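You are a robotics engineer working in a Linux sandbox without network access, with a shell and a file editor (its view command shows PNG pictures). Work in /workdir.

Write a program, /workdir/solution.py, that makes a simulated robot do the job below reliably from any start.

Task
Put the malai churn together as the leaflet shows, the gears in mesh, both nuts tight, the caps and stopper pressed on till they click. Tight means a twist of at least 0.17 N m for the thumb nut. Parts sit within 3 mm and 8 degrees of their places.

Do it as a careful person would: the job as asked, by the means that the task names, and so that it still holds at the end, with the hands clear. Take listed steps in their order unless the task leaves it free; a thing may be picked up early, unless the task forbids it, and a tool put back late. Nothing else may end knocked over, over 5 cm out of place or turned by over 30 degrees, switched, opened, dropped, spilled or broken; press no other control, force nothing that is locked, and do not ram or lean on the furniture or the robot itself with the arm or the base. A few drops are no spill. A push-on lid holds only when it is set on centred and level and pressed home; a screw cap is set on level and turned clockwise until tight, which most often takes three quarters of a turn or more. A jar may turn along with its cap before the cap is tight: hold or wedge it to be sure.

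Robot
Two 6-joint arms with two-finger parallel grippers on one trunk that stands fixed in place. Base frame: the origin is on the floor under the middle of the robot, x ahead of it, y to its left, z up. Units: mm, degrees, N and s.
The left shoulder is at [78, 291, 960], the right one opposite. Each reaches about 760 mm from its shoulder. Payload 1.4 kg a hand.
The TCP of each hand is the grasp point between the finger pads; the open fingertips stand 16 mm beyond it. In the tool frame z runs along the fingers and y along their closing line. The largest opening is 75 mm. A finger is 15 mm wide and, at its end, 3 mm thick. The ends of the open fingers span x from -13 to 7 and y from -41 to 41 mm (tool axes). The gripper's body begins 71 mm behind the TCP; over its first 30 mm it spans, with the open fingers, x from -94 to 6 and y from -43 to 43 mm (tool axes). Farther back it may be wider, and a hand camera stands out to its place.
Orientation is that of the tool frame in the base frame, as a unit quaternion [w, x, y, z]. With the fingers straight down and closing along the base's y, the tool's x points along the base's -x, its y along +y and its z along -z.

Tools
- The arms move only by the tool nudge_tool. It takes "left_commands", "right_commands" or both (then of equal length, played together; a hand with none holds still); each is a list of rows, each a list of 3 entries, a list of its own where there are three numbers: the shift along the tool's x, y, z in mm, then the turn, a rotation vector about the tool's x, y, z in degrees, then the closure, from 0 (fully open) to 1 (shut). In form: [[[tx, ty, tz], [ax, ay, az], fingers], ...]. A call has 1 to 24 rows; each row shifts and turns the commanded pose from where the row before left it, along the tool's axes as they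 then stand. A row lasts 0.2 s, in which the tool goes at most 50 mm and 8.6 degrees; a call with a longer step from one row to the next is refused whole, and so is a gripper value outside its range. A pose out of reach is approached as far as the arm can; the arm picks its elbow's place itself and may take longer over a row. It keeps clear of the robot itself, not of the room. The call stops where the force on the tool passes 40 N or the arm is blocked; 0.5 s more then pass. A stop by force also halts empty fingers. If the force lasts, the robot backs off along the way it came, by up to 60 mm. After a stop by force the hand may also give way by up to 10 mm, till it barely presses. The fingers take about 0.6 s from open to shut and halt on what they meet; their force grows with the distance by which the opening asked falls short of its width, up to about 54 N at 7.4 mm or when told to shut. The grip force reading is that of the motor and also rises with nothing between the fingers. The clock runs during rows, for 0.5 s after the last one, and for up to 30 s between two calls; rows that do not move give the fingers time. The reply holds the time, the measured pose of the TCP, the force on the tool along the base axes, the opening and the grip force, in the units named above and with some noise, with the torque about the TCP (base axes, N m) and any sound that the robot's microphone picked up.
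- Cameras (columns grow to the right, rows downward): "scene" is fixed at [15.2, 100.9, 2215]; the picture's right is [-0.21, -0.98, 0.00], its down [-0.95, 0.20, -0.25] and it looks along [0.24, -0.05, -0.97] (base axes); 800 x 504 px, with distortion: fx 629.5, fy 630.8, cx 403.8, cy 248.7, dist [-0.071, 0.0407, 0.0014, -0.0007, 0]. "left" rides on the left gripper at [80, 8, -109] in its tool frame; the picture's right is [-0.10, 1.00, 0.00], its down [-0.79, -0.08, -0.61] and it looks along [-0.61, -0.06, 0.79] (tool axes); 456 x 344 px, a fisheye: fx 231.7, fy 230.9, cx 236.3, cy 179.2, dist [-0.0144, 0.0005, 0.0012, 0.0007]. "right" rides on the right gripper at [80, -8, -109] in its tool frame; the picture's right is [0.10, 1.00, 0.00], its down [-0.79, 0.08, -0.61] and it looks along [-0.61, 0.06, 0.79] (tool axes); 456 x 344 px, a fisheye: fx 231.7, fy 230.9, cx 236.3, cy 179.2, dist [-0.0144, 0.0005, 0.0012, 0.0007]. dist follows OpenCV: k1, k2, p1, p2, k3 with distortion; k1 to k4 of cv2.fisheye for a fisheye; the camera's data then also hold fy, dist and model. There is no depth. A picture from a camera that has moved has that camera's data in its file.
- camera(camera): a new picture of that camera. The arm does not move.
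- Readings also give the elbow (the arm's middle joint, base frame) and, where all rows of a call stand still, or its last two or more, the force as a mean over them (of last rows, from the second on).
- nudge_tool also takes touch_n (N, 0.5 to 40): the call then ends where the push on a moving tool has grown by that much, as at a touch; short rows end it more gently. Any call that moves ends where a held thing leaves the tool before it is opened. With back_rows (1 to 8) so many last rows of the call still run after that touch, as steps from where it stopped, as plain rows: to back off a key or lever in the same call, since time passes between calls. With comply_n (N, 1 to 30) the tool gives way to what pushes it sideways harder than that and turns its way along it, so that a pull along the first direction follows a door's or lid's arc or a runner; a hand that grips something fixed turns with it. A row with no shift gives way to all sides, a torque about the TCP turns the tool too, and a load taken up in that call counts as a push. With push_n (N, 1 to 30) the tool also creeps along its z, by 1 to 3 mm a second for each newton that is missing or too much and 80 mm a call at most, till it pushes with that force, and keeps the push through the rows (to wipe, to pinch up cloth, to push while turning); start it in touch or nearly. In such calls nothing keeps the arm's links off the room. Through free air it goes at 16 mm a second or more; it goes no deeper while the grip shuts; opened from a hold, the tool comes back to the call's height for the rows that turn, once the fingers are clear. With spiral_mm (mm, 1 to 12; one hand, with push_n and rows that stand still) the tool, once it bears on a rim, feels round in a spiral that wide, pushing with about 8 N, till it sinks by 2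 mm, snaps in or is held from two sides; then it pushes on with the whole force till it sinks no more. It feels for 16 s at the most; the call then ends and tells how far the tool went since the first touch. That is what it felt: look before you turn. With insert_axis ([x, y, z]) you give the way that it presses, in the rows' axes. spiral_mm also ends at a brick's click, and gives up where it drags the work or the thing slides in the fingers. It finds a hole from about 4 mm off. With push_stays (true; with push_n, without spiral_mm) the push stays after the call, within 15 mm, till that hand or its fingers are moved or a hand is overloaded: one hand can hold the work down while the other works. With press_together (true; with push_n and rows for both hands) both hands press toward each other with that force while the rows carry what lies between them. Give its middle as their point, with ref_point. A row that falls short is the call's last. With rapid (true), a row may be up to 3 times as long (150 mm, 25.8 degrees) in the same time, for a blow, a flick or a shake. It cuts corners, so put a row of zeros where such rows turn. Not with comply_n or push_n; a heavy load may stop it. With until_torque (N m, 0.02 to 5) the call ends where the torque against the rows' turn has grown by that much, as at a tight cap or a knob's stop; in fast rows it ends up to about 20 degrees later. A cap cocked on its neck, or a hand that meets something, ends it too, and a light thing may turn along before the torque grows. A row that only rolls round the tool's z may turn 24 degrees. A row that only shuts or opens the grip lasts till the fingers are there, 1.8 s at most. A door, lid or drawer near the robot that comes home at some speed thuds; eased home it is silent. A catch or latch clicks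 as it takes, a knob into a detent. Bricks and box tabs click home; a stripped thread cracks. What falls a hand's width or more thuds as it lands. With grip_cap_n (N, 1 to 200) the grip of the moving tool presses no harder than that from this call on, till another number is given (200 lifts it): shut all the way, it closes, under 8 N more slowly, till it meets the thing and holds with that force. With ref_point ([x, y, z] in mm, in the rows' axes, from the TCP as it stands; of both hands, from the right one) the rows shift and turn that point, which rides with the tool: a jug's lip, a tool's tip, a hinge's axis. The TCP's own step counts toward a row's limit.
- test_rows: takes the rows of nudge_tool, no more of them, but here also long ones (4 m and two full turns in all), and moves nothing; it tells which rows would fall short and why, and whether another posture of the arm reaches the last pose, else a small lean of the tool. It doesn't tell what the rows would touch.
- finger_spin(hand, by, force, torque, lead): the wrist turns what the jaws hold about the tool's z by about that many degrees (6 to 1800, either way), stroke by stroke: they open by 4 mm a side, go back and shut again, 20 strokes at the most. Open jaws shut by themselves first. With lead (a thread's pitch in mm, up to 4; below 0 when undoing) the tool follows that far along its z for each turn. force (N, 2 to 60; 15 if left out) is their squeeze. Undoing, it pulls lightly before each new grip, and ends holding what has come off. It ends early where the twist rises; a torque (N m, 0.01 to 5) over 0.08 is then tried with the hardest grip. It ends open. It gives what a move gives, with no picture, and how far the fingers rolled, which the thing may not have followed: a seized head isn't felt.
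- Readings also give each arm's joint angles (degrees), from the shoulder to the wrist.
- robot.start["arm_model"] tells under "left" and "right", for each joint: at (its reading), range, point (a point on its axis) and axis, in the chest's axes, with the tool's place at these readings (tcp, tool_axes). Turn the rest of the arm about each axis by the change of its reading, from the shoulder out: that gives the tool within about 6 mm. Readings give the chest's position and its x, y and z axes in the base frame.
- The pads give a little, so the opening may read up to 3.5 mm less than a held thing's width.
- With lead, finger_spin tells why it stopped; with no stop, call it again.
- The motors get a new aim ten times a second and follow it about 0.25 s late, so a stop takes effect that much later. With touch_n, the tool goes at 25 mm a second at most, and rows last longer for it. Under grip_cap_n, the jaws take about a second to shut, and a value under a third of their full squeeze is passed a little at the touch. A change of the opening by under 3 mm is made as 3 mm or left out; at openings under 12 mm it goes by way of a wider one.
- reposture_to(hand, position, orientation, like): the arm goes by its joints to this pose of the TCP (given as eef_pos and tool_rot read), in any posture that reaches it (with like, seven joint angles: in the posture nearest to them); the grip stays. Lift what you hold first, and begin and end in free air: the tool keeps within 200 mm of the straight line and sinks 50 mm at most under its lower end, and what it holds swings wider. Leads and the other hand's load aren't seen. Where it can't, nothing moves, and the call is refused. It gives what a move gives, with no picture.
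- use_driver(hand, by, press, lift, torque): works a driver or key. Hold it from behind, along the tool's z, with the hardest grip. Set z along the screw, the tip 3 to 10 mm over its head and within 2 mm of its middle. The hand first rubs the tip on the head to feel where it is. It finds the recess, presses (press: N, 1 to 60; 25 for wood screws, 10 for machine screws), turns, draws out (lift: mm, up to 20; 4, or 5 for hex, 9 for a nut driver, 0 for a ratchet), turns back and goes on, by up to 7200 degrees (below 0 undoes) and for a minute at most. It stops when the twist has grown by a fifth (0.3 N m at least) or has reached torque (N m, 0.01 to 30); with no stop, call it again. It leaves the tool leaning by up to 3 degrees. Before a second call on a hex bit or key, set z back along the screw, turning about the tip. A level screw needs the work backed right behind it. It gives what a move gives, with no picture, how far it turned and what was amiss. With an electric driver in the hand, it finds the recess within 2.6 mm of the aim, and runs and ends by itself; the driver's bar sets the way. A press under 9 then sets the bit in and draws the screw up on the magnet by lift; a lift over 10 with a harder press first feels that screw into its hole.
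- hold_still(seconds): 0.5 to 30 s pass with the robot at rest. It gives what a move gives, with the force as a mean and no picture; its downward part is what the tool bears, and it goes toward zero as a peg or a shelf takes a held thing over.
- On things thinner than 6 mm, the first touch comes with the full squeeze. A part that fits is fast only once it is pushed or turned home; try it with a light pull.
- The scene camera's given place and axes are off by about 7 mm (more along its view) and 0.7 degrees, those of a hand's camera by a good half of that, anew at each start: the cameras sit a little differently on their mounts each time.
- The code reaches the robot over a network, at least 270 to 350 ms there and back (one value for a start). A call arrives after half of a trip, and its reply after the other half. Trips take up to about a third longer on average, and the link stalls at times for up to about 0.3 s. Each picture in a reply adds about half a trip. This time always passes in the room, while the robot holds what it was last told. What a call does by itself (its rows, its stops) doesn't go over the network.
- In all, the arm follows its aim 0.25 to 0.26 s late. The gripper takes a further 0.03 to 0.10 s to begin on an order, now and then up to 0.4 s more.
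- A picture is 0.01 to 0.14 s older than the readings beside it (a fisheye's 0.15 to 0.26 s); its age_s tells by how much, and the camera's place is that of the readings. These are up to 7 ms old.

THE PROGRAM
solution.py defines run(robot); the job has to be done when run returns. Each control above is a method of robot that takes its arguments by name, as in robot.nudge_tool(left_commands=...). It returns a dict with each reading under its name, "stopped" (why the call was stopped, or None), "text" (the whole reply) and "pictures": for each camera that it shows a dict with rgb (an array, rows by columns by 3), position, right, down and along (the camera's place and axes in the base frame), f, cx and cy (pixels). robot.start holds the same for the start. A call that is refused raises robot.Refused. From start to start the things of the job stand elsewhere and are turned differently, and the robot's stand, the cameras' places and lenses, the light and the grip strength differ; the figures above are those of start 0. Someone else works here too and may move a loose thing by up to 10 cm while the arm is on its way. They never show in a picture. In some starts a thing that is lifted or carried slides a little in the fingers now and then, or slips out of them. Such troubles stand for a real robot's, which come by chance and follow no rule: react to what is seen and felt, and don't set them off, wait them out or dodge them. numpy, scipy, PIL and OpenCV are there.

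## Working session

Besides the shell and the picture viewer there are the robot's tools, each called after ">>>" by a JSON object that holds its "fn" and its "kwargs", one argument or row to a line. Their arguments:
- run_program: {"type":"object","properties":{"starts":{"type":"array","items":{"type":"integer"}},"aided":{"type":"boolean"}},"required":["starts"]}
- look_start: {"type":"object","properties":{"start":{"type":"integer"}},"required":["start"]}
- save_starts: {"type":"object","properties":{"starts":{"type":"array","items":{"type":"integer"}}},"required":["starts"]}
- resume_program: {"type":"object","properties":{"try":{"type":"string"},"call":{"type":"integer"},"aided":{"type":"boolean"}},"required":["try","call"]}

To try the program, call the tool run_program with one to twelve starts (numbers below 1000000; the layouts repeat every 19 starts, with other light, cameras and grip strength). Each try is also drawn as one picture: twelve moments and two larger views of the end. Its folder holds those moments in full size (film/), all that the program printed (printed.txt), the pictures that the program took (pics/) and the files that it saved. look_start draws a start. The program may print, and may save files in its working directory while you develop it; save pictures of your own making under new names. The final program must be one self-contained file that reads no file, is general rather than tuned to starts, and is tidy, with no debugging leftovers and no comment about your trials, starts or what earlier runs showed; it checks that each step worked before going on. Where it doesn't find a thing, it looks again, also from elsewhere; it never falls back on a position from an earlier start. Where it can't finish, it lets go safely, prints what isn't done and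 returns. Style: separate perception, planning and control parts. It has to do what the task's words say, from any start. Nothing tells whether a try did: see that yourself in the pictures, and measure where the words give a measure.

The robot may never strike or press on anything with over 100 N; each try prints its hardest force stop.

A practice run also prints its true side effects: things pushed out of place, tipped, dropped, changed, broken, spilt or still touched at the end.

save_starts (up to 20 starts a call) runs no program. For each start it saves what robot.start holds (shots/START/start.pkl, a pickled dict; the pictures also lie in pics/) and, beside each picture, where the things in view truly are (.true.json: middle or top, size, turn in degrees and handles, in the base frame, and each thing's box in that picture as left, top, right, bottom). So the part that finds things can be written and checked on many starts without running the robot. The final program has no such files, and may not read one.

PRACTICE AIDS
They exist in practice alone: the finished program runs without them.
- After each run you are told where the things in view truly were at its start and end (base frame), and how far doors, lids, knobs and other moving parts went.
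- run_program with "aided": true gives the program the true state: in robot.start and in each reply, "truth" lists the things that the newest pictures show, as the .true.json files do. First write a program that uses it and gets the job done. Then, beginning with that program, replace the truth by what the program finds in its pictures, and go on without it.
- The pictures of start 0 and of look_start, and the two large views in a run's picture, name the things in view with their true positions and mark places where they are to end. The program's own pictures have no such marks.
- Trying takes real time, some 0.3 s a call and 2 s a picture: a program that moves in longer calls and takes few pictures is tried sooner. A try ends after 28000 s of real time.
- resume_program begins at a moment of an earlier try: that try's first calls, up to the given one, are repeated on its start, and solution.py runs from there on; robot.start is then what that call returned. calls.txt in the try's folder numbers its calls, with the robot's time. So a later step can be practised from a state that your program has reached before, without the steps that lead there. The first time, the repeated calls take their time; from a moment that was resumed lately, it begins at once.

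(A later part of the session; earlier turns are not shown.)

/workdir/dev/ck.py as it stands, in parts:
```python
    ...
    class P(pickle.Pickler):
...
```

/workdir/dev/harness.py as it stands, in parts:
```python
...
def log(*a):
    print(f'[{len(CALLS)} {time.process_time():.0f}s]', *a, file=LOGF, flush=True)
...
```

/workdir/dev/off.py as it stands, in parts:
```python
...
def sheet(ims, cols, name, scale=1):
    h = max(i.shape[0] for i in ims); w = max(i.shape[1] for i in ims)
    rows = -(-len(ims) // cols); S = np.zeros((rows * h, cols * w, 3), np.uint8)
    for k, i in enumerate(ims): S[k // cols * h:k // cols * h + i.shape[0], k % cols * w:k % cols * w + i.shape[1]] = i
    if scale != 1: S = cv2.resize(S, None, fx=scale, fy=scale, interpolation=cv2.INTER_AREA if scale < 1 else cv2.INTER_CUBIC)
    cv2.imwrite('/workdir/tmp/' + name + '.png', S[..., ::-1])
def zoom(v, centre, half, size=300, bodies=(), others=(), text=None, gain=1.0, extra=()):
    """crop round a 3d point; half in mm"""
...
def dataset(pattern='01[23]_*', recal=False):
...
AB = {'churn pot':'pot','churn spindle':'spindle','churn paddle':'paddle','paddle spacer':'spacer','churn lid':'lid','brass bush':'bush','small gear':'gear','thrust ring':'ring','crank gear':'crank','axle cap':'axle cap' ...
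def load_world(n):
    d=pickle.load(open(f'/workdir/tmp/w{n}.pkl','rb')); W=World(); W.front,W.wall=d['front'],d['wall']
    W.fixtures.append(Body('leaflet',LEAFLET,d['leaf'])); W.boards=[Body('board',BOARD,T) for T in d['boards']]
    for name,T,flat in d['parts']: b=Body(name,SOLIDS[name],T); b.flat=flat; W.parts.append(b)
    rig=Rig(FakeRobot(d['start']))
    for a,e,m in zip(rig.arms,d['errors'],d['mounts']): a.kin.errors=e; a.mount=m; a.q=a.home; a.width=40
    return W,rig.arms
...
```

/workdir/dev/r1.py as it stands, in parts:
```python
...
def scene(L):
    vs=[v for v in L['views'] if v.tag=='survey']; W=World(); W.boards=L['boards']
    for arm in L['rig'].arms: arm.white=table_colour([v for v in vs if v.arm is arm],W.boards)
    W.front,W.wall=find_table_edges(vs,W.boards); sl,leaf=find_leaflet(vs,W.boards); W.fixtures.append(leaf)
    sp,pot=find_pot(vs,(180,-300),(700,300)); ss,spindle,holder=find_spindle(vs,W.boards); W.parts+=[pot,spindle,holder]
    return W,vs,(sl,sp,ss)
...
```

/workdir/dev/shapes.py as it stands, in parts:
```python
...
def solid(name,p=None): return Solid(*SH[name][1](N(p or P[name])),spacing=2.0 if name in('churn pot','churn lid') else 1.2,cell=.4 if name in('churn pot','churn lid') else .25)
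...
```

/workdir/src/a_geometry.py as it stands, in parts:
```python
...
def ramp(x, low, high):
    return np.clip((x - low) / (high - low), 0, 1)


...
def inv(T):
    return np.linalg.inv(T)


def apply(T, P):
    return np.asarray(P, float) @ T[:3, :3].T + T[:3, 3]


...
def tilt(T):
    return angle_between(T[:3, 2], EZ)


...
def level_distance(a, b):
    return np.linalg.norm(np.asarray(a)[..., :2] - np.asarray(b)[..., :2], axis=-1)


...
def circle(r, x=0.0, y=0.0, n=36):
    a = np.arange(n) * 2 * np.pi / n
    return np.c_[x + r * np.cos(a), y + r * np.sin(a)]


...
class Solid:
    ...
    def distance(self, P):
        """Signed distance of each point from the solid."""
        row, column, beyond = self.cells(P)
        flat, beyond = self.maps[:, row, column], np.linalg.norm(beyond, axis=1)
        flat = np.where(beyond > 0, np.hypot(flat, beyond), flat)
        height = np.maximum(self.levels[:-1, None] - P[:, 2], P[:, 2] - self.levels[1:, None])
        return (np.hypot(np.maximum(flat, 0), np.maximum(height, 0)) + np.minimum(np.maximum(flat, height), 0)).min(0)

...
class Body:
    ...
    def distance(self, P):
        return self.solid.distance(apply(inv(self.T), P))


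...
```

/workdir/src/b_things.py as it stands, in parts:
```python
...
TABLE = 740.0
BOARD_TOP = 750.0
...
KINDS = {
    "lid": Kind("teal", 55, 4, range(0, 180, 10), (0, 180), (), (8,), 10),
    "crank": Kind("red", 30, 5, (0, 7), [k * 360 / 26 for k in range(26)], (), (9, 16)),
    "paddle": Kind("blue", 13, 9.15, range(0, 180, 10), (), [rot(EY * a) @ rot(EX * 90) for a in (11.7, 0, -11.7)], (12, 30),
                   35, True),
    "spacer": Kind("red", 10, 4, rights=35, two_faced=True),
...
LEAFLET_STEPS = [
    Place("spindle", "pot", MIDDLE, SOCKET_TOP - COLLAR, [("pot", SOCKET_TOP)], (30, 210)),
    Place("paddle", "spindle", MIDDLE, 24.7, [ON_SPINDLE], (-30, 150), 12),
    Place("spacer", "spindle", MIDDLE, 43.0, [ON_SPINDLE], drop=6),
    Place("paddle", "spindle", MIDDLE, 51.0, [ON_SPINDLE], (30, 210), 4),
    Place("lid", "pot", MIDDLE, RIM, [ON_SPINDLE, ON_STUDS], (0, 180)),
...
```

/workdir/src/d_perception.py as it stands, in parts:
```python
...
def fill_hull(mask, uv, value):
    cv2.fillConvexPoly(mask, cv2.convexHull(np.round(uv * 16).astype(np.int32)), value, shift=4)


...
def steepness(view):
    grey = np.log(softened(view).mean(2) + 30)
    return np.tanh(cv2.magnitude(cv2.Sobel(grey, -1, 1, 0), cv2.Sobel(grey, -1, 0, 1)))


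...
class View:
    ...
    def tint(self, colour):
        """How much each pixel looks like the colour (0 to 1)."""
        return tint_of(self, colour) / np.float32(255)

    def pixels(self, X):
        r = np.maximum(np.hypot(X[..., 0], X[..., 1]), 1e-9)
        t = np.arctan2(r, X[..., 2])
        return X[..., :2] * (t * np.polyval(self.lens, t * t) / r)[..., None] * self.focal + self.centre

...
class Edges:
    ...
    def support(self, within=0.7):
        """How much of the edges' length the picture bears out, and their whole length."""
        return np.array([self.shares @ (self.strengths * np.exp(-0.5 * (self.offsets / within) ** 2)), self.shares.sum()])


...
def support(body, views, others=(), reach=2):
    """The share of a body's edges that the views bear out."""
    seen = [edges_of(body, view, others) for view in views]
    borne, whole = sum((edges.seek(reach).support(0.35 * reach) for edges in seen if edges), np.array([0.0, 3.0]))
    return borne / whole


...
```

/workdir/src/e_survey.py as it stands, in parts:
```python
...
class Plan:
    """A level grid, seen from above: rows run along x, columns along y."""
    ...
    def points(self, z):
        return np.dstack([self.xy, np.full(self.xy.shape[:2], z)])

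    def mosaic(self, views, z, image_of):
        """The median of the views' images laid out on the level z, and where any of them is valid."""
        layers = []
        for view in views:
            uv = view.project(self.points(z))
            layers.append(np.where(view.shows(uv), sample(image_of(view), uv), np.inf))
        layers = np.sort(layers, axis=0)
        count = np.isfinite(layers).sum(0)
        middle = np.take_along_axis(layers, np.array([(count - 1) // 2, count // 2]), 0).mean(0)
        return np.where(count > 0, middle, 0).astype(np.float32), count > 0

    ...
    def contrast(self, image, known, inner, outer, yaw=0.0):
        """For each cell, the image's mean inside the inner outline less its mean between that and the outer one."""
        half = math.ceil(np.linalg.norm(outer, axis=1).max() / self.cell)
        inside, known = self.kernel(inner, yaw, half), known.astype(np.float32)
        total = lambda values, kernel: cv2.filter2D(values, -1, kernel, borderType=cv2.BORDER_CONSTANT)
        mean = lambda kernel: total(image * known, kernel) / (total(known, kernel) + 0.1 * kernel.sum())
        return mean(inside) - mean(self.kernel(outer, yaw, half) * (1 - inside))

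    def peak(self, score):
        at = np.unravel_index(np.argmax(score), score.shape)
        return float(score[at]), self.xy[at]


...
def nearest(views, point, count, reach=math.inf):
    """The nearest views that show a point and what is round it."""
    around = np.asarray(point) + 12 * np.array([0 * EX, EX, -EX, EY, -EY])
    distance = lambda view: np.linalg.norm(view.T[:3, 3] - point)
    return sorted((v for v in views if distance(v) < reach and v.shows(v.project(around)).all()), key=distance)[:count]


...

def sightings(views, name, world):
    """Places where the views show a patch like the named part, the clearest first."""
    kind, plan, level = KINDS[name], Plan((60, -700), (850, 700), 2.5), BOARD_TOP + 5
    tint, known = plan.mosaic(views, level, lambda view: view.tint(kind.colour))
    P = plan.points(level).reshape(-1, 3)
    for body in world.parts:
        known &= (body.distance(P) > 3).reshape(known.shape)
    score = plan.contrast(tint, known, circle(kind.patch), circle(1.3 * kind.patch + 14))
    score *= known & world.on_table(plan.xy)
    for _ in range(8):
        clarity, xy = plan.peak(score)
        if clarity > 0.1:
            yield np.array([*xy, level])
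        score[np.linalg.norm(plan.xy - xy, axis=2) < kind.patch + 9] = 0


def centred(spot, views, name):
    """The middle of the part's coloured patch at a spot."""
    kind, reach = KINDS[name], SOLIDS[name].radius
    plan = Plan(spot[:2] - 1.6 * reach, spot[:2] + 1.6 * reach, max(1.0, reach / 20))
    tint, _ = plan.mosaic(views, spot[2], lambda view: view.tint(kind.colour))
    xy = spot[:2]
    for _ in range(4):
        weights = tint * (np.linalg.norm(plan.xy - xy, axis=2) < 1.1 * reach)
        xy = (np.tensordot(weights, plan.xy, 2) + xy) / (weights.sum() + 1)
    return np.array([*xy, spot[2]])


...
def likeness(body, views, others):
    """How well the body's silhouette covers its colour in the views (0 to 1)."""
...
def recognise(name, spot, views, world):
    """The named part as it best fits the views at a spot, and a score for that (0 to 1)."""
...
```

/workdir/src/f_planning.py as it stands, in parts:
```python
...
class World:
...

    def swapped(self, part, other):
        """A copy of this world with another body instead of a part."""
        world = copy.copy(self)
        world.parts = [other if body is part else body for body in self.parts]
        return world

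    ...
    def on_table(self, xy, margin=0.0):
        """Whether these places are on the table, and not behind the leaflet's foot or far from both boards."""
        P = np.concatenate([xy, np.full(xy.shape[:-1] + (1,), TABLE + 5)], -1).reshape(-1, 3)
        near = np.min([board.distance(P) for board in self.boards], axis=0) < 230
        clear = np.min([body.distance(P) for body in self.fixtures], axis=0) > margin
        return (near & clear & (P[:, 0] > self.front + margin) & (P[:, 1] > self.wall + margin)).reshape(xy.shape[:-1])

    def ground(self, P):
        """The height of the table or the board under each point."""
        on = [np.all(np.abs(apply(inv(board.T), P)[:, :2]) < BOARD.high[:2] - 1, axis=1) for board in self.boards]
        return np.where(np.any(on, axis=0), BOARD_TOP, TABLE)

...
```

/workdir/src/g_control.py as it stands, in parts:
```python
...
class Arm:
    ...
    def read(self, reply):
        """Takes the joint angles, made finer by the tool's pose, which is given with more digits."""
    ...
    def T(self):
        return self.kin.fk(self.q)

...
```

```bash
cd /workdir; python3 - <<'E'
p='src/e_survey.py'; s=open(p).read()
s=s.replace('''        """The median of the views' images laid out on the level z, and where any of them is valid."""
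        layers = []
        for view in views:
''','''        """The median of the views' images laid out on the level z, and where any of them is valid and not NaN."""
        layers = [np.full(self.xy.shape[:2], np.inf)]
        for view in views:
''')
old=s[s.index("def sightings("):s.index("def centred(")]
s=s.replace(old,'''def blanked(image, view, bodies):
    """The image with NaN where the bodies are."""
    mask = np.zeros(image.shape, np.uint8)
    for body in bodies:
        X = apply(inv(view.T) @ body.T, body.solid.points[::3])
        if X[:, 2].min() > 0:
            fill_hull(mask, view.pixels(X), 1)
    return np.where(cv2.dilate(mask, np.ones((3, 3), np.uint8)), np.float32("nan"), image)


def sightings(views, world, name=None):
    """Places where the views show something new that is like the named part, or like anything; the clearest first."""
    plan, patch, scores = Plan((60, -700), (850, 700), 2.5), KINDS[name].patch if name else 12, []
    images = {view: blanked(view.tint(KINDS[name].colour) if name else steepness(view), view, world.parts) for view in views}
    ground = world.ground(plan.points(TABLE).reshape(-1, 3)).reshape(plan.xy.shape[:2])
    for level in (BOARD_TOP + 5, TABLE + 5):
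        image, known = plan.mosaic(views, level, images.get)
        scores.append(plan.contrast(image, known, circle(patch), circle(1.3 * patch + 14)) * known)
    score = np.where(ground > TABLE, scores[0], np.maximum(*scores)) * world.on_table(plan.xy)
    for _ in range(8):
        clarity, xy = plan.peak(score)
        if clarity > 0.06:
            yield np.array([*xy, BOARD_TOP + 5]), clarity
        score[np.linalg.norm(plan.xy - xy, axis=2) < patch + 9] = 0


''')
open(p,'w').write(s)
E
cat > dev/r2.py <<'E'
exec(open('/workdir/dev/r1.py').read().split("if __name__")[0])
for path in sorted(glob.glob('/workdir/runs/01[23]_*'))[int(sys.argv[1])::2]:
    L=dataset(path.split('/')[-1])[0]; W,vs,sc=scene(L); W0,_=load_world(L['n'])
    print('--- layout',L['n'])
    def show(S,name):
        out=[]
        for p,c in S:
            d=[(np.linalg.norm(p[:2]-t['centre'][:2]),AB[t['name']]) for t in L['parts']]; d,n=min(d)
            out.append('%.2f %s'%(c,('*' if n==name else n)+'(%d)'%d if d<35 else '?[%d,%d]'%tuple(p[:2])))
        return out
    for name in KINDS:
        out=show(sightings(vs,W,name),name); k=sum(pl.name==name for pl in LEAFLET_STEPS)
        if not all('*' in o for o in out[:k]) or len(out)<k or float(out[k-1][:4])<0.25: print('  %-12s'%name,' | '.join(out[:5]))
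        W.parts+=[b for b in W0.parts if b.name==name]
    allp=W.parts
    for name in ('axle cap','stopper','ring'):
        W.parts=[b for b in allp if b.name!=name]
        print('  odd %-8s'%name,' | '.join(show(sightings(vs,W),name)[:4]))
E
export OMP_NUM_THREADS=1; (python3 dev/r2.py 0 > tmp/o1.txt 2>&1 &) ; python3 dev/r2.py 1 > tmp/o2.txt 2>&1; sleep 10; cat tmp/o1.txt tmp/o2.txt
```

```text
--- layout 0
  odd axle cap 0.57 *(2) | 0.38 crank(26) | 0.38 ?[280,697] | 0.36 ?[312,472]
  odd stopper  0.45 *(8) | 0.38 crank(26) | 0.38 ?[280,697] | 0.36 ?[312,472]
  odd ring     0.38 crank(26) | 0.38 ?[280,697] | 0.36 ?[312,472] | 0.34 ?[302,697]
--- layout 3
  paddle       0.62 ?[305,500] | 0.62 *(19) | 0.61 *(21) | 0.60 *(32) | 0.52 *(2)
  odd axle cap 0.51 *(0) | 0.36 ?[827,470] | 0.34 paddle(22) | 0.33 stopper(10)
  odd stopper  0.36 ?[827,470] | 0.34 paddle(22) | 0.33 *(10) | 0.28 nut(26)
  odd ring     0.36 ?[827,470] | 0.35 *(0) | 0.34 paddle(22) | 0.33 stopper(10)
--- layout 10
  odd axle cap 0.52 *(3) | 0.37 ?[197,255] | 0.35 ?[267,650] | 0.32 ?[315,650]
  odd stopper  0.37 ?[197,255] | 0.35 ?[267,650] | 0.32 ?[315,650] | 0.32 ?[402,647]
  odd ring     0.45 *(2) | 0.37 ?[197,255] | 0.35 ?[267,650] | 0.32 ?[315,650]
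--- layout 2
  axle cap     0.64 ?[357,75] | 0.57 ?[250,150] | 0.55 *(1) | 0.55 ?[277,62] | 0.51 ?[312,55]
  ring         0.39 ?[670,347] | 0.37 *(4) | 0.36 ?[587,-105] | 0.34 ?[590,-127] | 0.29 ?[562,132]
  odd axle cap 0.59 *(1) | 0.37 ?[282,697] | 0.36 ?[322,697] | 0.33 ?[260,697]
  odd stopper  0.37 ?[282,697] | 0.36 ?[322,697] | 0.33 ?[260,697] | 0.32 ?[212,697]
  odd ring     0.37 ?[282,697] | 0.36 ?[322,697] | 0.33 *(4) | 0.33 ?[260,697]
--- layout 6
  odd axle cap 0.55 *(3) | 0.44 bush(4) | 0.42 ?[235,687] | 0.37 ?[330,697]
  odd stopper  0.44 bush(4) | 0.42 ?[235,687] | 0.37 ?[330,697] | 0.35 ?[307,697]
  odd ring     0.44 bush(4) | 0.42 ?[235,687] | 0.37 ?[330,697] | 0.35 ?[307,697]
--- layout 8
  stopper      0.76 ring(3) | 0.65 *(1) | 0.36 ?[645,-137] | 0.36 ?[255,287] | 0.34 ?[645,-87]
  odd axle cap 0.49 *(2) | 0.43 ?[232,650] | 0.36 ?[265,637] | 0.29 ?[282,650]
  odd stopper  0.43 ?[232,650] | 0.36 ?[265,637] | 0.34 *(8) | 0.29 ?[282,650]
  odd ring     0.43 ?[232,650] | 0.36 ?[265,637] | 0.30 *(3) | 0.29 ?[282,650]
--- layout 1
  odd axle cap 0.54 *(5) | 0.43 ?[232,602] | 0.37 ?[567,242] | 0.36 ?[262,590]
  odd stopper  0.43 ?[232,602] | 0.37 ?[567,242] | 0.36 ?[262,590] | 0.32 ?[365,597]
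  odd ring     0.43 ?[232,602] | 0.43 *(2) | 0.37 ?[567,242] | 0.36 ?[262,590]
--- layout 4
  odd axle cap 0.36 ?[270,640] | 0.33 *(4) | 0.31 ?[360,647] | 0.31 ?[607,-107]
  odd stopper  0.36 ?[270,640] | 0.31 ?[360,647] | 0.31 ?[607,-107] | 0.30 ?[290,650]
  odd ring     0.37 *(1) | 0.36 ?[270,640] | 0.31 ?[360,647] | 0.31 ?[607,-107]
--- layout 11
  odd axle cap 0.49 *(1) | 0.35 *(20) | 0.34 ?[715,-197] | 0.31 ?[327,697]
  odd stopper  0.34 ?[715,-197] | 0.31 ?[327,697] | 0.31 ?[752,687] | 0.30 ?[770,205]
  odd ring     0.34 ?[715,-197] | 0.32 *(0) | 0.31 ?[327,697] | 0.31 ?[752,687]
--- layout 5
  axle cap     0.63 ?[367,30] | 0.58 *(0) | 0.55 ?[450,-30] | 0.53 ?[407,-32] | 0.51 ?[427,-40]
  odd axle cap 0.55 *(0) | 0.41 ?[232,652] | 0.36 ?[290,640] | 0.34 ?[260,650]
  odd stopper  0.41 ?[232,652] | 0.36 ?[290,640] | 0.34 ?[260,650] | 0.34 nut(16)
  odd ring     0.41 ?[232,652] | 0.38 *(1) | 0.36 ?[290,640] | 0.34 ?[260,650]
--- layout 7
  gear         0.83 bush(5) | 0.83 *(1) | 0.23 ?[412,-102] | 0.15 *(21) | 0.08 ?[430,-115]
  axle cap     0.65 ?[400,-87] | 0.60 *(1) | 0.56 ?[457,-115] | 0.41 ?[480,-107] | 0.38 paddle(17)
  odd axle cap 0.56 *(1) | 0.40 ?[590,542] | 0.40 ?[232,552] | 0.37 ?[610,550]
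  odd stopper  0.40 ?[590,542] | 0.40 ?[232,552] | 0.37 ?[610,550] | 0.36 ?[282,552]
  odd ring     0.40 ?[590,542] | 0.40 ?[232,552] | 0.37 ?[610,550] | 0.36 ?[282,552]
--- layout 9
  axle cap     0.66 ?[380,-45] | 0.66 *(2) | 0.53 ?[440,-60] | 0.49 ?[415,-62] | 0.42 ?[290,-567]
  odd axle cap 0.49 *(2) | 0.40 ?[282,650] | 0.39 ?[687,642] | 0.38 ?[317,637]
  odd stopper  0.40 ?[282,650] | 0.39 ?[687,642] | 0.38 ?[317,637] | 0.37 ?[707,650]
  odd ring     0.40 ?[282,650] | 0.39 ?[687,642] | 0.38 ?[317,637] | 0.37 *(2)
```

```bash
cd /workdir; python3 - <<'E'
p='src/e_survey.py'; s=open(p).read()
old=s[s.index("def sightings("):s.index("def centred(")]
s=s.replace(old,'''def sightings(views, world, name=None):
    """Places where the views show something new that is like the named part, or like anything; the clearest first."""
    plan, patch, scores = Plan((60, -700), (850, 700), 2.5), KINDS[name].patch if name else 12, []
    images = {view: blanked(view.tint(KINDS[name].colour) if name else steepness(view), view, world.parts) for view in views}
    for level in (BOARD_TOP + 5, TABLE + 5):
        image, known = plan.mosaic(views, level, images.get)
        scores.append(plan.contrast(image, known, circle(patch), circle(1.3 * patch + 14)) * known)
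    off_board = world.board_distance(plan.points(TABLE + 5))
    shade = ramp(level_distance(plan.xy, world.named("pot")[0].middle), 85, 70)
    score = np.where(off_board < 0, scores[0], np.maximum(*scores)) * world.on_table(plan.xy)
    score *= (1 - 0.5 * ramp(off_board, 50, 150)) * (1 - 0.6 * shade)
    for _ in range(8):
        clarity, xy = plan.peak(score)
        if clarity > 0.08:
            yield np.array([*xy, BOARD_TOP + 5])
        score[level_distance(plan.xy, xy) < patch + 9] = 0


''')
open(p,'w').write(s)
p='src/f_planning.py'; s=open(p).read()
s=s.replace('''        near = np.min([board.distance(P) for board in self.boards], axis=0) < 230
''','''        near = self.board_distance(P) < 260
''')
s=s.replace('''    def ground(self, P):
''','''    def board_distance(self, P):
        return np.min([board.distance(P.reshape(-1, 3)) for board in self.boards], axis=0).reshape(P.shape[:-1])

    def ground(self, P):
''')
s=s.replace('''    def swapped(self, part, other):
''','''    def named(self, name):
        return [part for part in self.parts if part.name == name]

    def swapped(self, part, other):
''')
open(p,'w').write(s)
E
cat > dev/t6.py <<'E'
exec(open('/workdir/dev/r1.py').read().split("if __name__")[0])
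ims=[]
for run,name in (('012_start3','stopper'),('013_start6','bush')):
    L=dataset(run)[0]; W,vs,sc=scene(L); W0,_=load_world(L['n']); W.parts=W0.parts
    t=[t for t in L['parts'] if AB[t['name']]==name][0]; print(t); c=np.array([*t['centre'][:2],755.])
    V=nearest(L['views'],c,3); s,b=recognise(name,c,V,W); print(s,b.middle,tilt(b.T),[int(np.linalg.norm(v.T[:3,3]-c)) for v in V], support(b,V,W.boards), likeness(b,V,[]))
    ims+=[zoom(v,c,35,260,[b]) for v in V]
sheet(ims,3,'a')
E
python3 dev/t6.py
```

```text
{'name': 'filler stopper', 'centre': [391.0, -241.0, 758.0], 'size': [27.0, 27.0, 16.0], 'yaw': 150.0, 'tilt': 0, 'foot_top_z': [750.0, 766.0]}
0.05865015554955064 [ 394.87 -232.85  757.88] 0.005107966973220798 [140, 142, 143] 0.043352009760614305 0.00011343852
{'name': 'brass bush', 'centre': [264.0, -157.0, 757.0], 'size': [24.0, 24.0, 14.0], 'yaw': 60.0, 'tilt': 0, 'foot_top_z': [750.0, 764.0]}
0.12917220660262496 [ 260.13 -159.42  763.9 ] 42.92893112926597 [145, 173, 185] 0.18338136627069287 0.021566698
```

View /workdir/tmp/a.png

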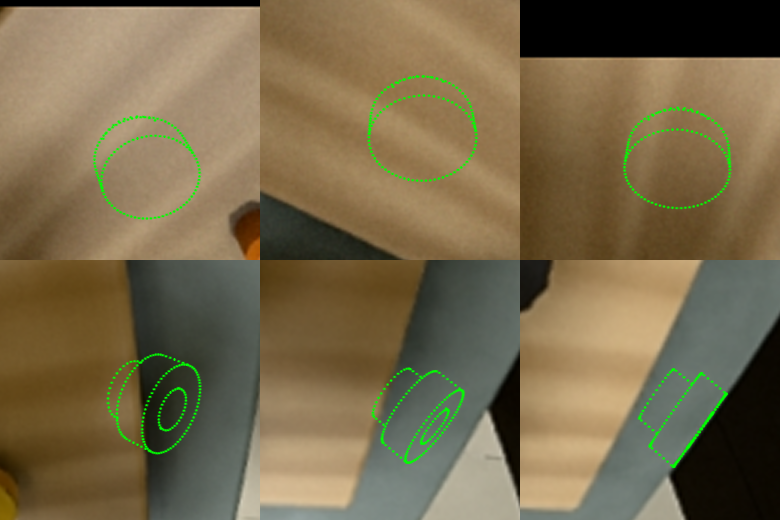

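```bash
cd /workdir; grep ' held 0' runs/018_start7/log.txt runs/018_start0/log.txt | awk '{print $4}' | sort | uniq -c | awk '{printf "%s:%s ",$2,$1}'; echo; grep ' pot 0' runs/018_start7/log.txt | awk '{print $4}' | sort | uniq -c | awk '{printf "%s:%s ",$2,$1}'; echo;  grep -e ' held 0' -e '=====' runs/018_start7/log.txt | awk '/=====/{n=$4 $5} / held/{printf "%s %s; ", n, $4}' | cut -c1-1500; python3 - <<'E'
import pickle
L=pickle.load(open('/workdir/runs/018_start7/log.pkl','rb'))
for c in L['calls']:
    if 'heard' in c[2].get('text',''): print({k:v for k,v in c[2].items() if k not in ('truth','text')}.keys()); print(c[2]['text'][-300:]); break
E
```

```text
0.17:1 0.18:2 0.19:1 0.21:2 0.22:2 0.23:2 0.29:3 0.32:3 0.33:1 0.35:2 0.37:2 0.38:2 0.39:1 0.41:1 0.42:1 0.43:2 0.44:2 0.45:2 0.47:1 0.49:1 0.50:1 0.51:2 0.52:3 0.53:4 0.54:1 0.55:3 0.56:1 0.57:2 0.58:1 0.59:2 0.60:3 0.61:9 0.62:1 0.63:1 0.64:4 0.65:7 0.66:2 0.67:3 0.69:4 0.71:2 
0.40:1 0.41:1 0.43:1 0.44:3 0.45:2 0.47:4 0.49:1 0.50:1 0.51:2 0.53:1 0.54:1 0.56:4 0.57:5 0.58:3 0.59:5 0.60:1 0.61:1 0.62:2 0.63:1 0.64:1 0.65:1 0.66:2 0.68:2 0.69:3 0.70:2 0.71:5 0.72:3 0.73:4 0.74:2 0.75:2 
pot[454.19 0.21; pot[454.19 0.23; spindleck_159 0.57; spindleck_159 0.57; spindleck_159 0.53; spindleck_159 0.50; spindleck_159 0.49; paddleck_190 0.61; paddleck_190 0.65; paddleck_190 0.64; paddleck_190 0.66; paddleck_190 0.69; paddleck_190 0.67; spacerck_231 0.56; spacerck_231 0.55; spacerck_231 0.58; spacerck_231 0.61; spacerck_231 0.61; spacerck_231 0.59; paddleck_267 0.65; paddleck_267 0.61; paddleck_267 0.61; paddleck_267 0.60; lidck_294 0.38; lidck_294 0.41; lidck_294 0.71; lidck_294 0.69; lidck_294 0.65; lidck_294 0.66; lidck_294 0.65; lidck_294 0.64; lidck_294 0.65; ringck_361 0.54; ringck_361 0.52; ringck_361 0.53; ringck_361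 0.53; bushck_391 0.61; bushck_391 0.38; bushck_391 0.37; bushck_391 0.32; bushck_391 0.18; bushck_391 0.18; bushck_391 0.21; stopperck_454 0.69; stopperck_454 0.55; stopperck_454 0.35; stopperck_454 0.37; nutck_486 0.42; nutck_486 0.35; nutck_486 0.32; nutck_486 0.29; nutck_486 0.32; nutck_521 0.45; nutck_521 0.39; nutck_521 0.22; nutck_521 0.22; crankck_548 0.63; crankck_548 0.61; crankck_548 0.60; crankck_548 0.60; gearck_576 0.51; gearck_576 0.45; gearck_576 0.43; gearck_576 0.47; spindlecap 0.61; spindlecap 0.44; spindlecap 0.23; spindlecap 0.29; spindlecap 0.33; spindlecap 0.29; 
dict_keys(['stopped', 'clock', 'left_eef_pos', 'left_tool_rot', 'left_ft_force', 'left_wrist_torque', 'left_width', 'left_finger_force', 'left_joint angles', 'left_elbow', 'right_eef_pos', 'right_tool_rot', 'right_ft_force', 'right_wrist_torque', 'right_width', 'right_finger_force', 'right_joint angles', 'right_elbow', "right joints allow a turn about the tool's z of", 'chest position', 'chest axes', 'heard', 'pictures'])
ger_force: 49.9
right_joint angles: [48.6, 27.3, 0.0, 101.1, 48.5, 85.4, -11.6]
right_elbow: [152.9, -194.1, 1194.9]
right joints allow a turn about the tool's z of: [130.0, -110.0]
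chest position: [-0.3, -0.2, 960.0]
chest axes: [[1.0, 0.0, 0.0002], [0.0, 1.0, 0.0], [-0.0002, 0.0, 1.0]]
heard: snap
```

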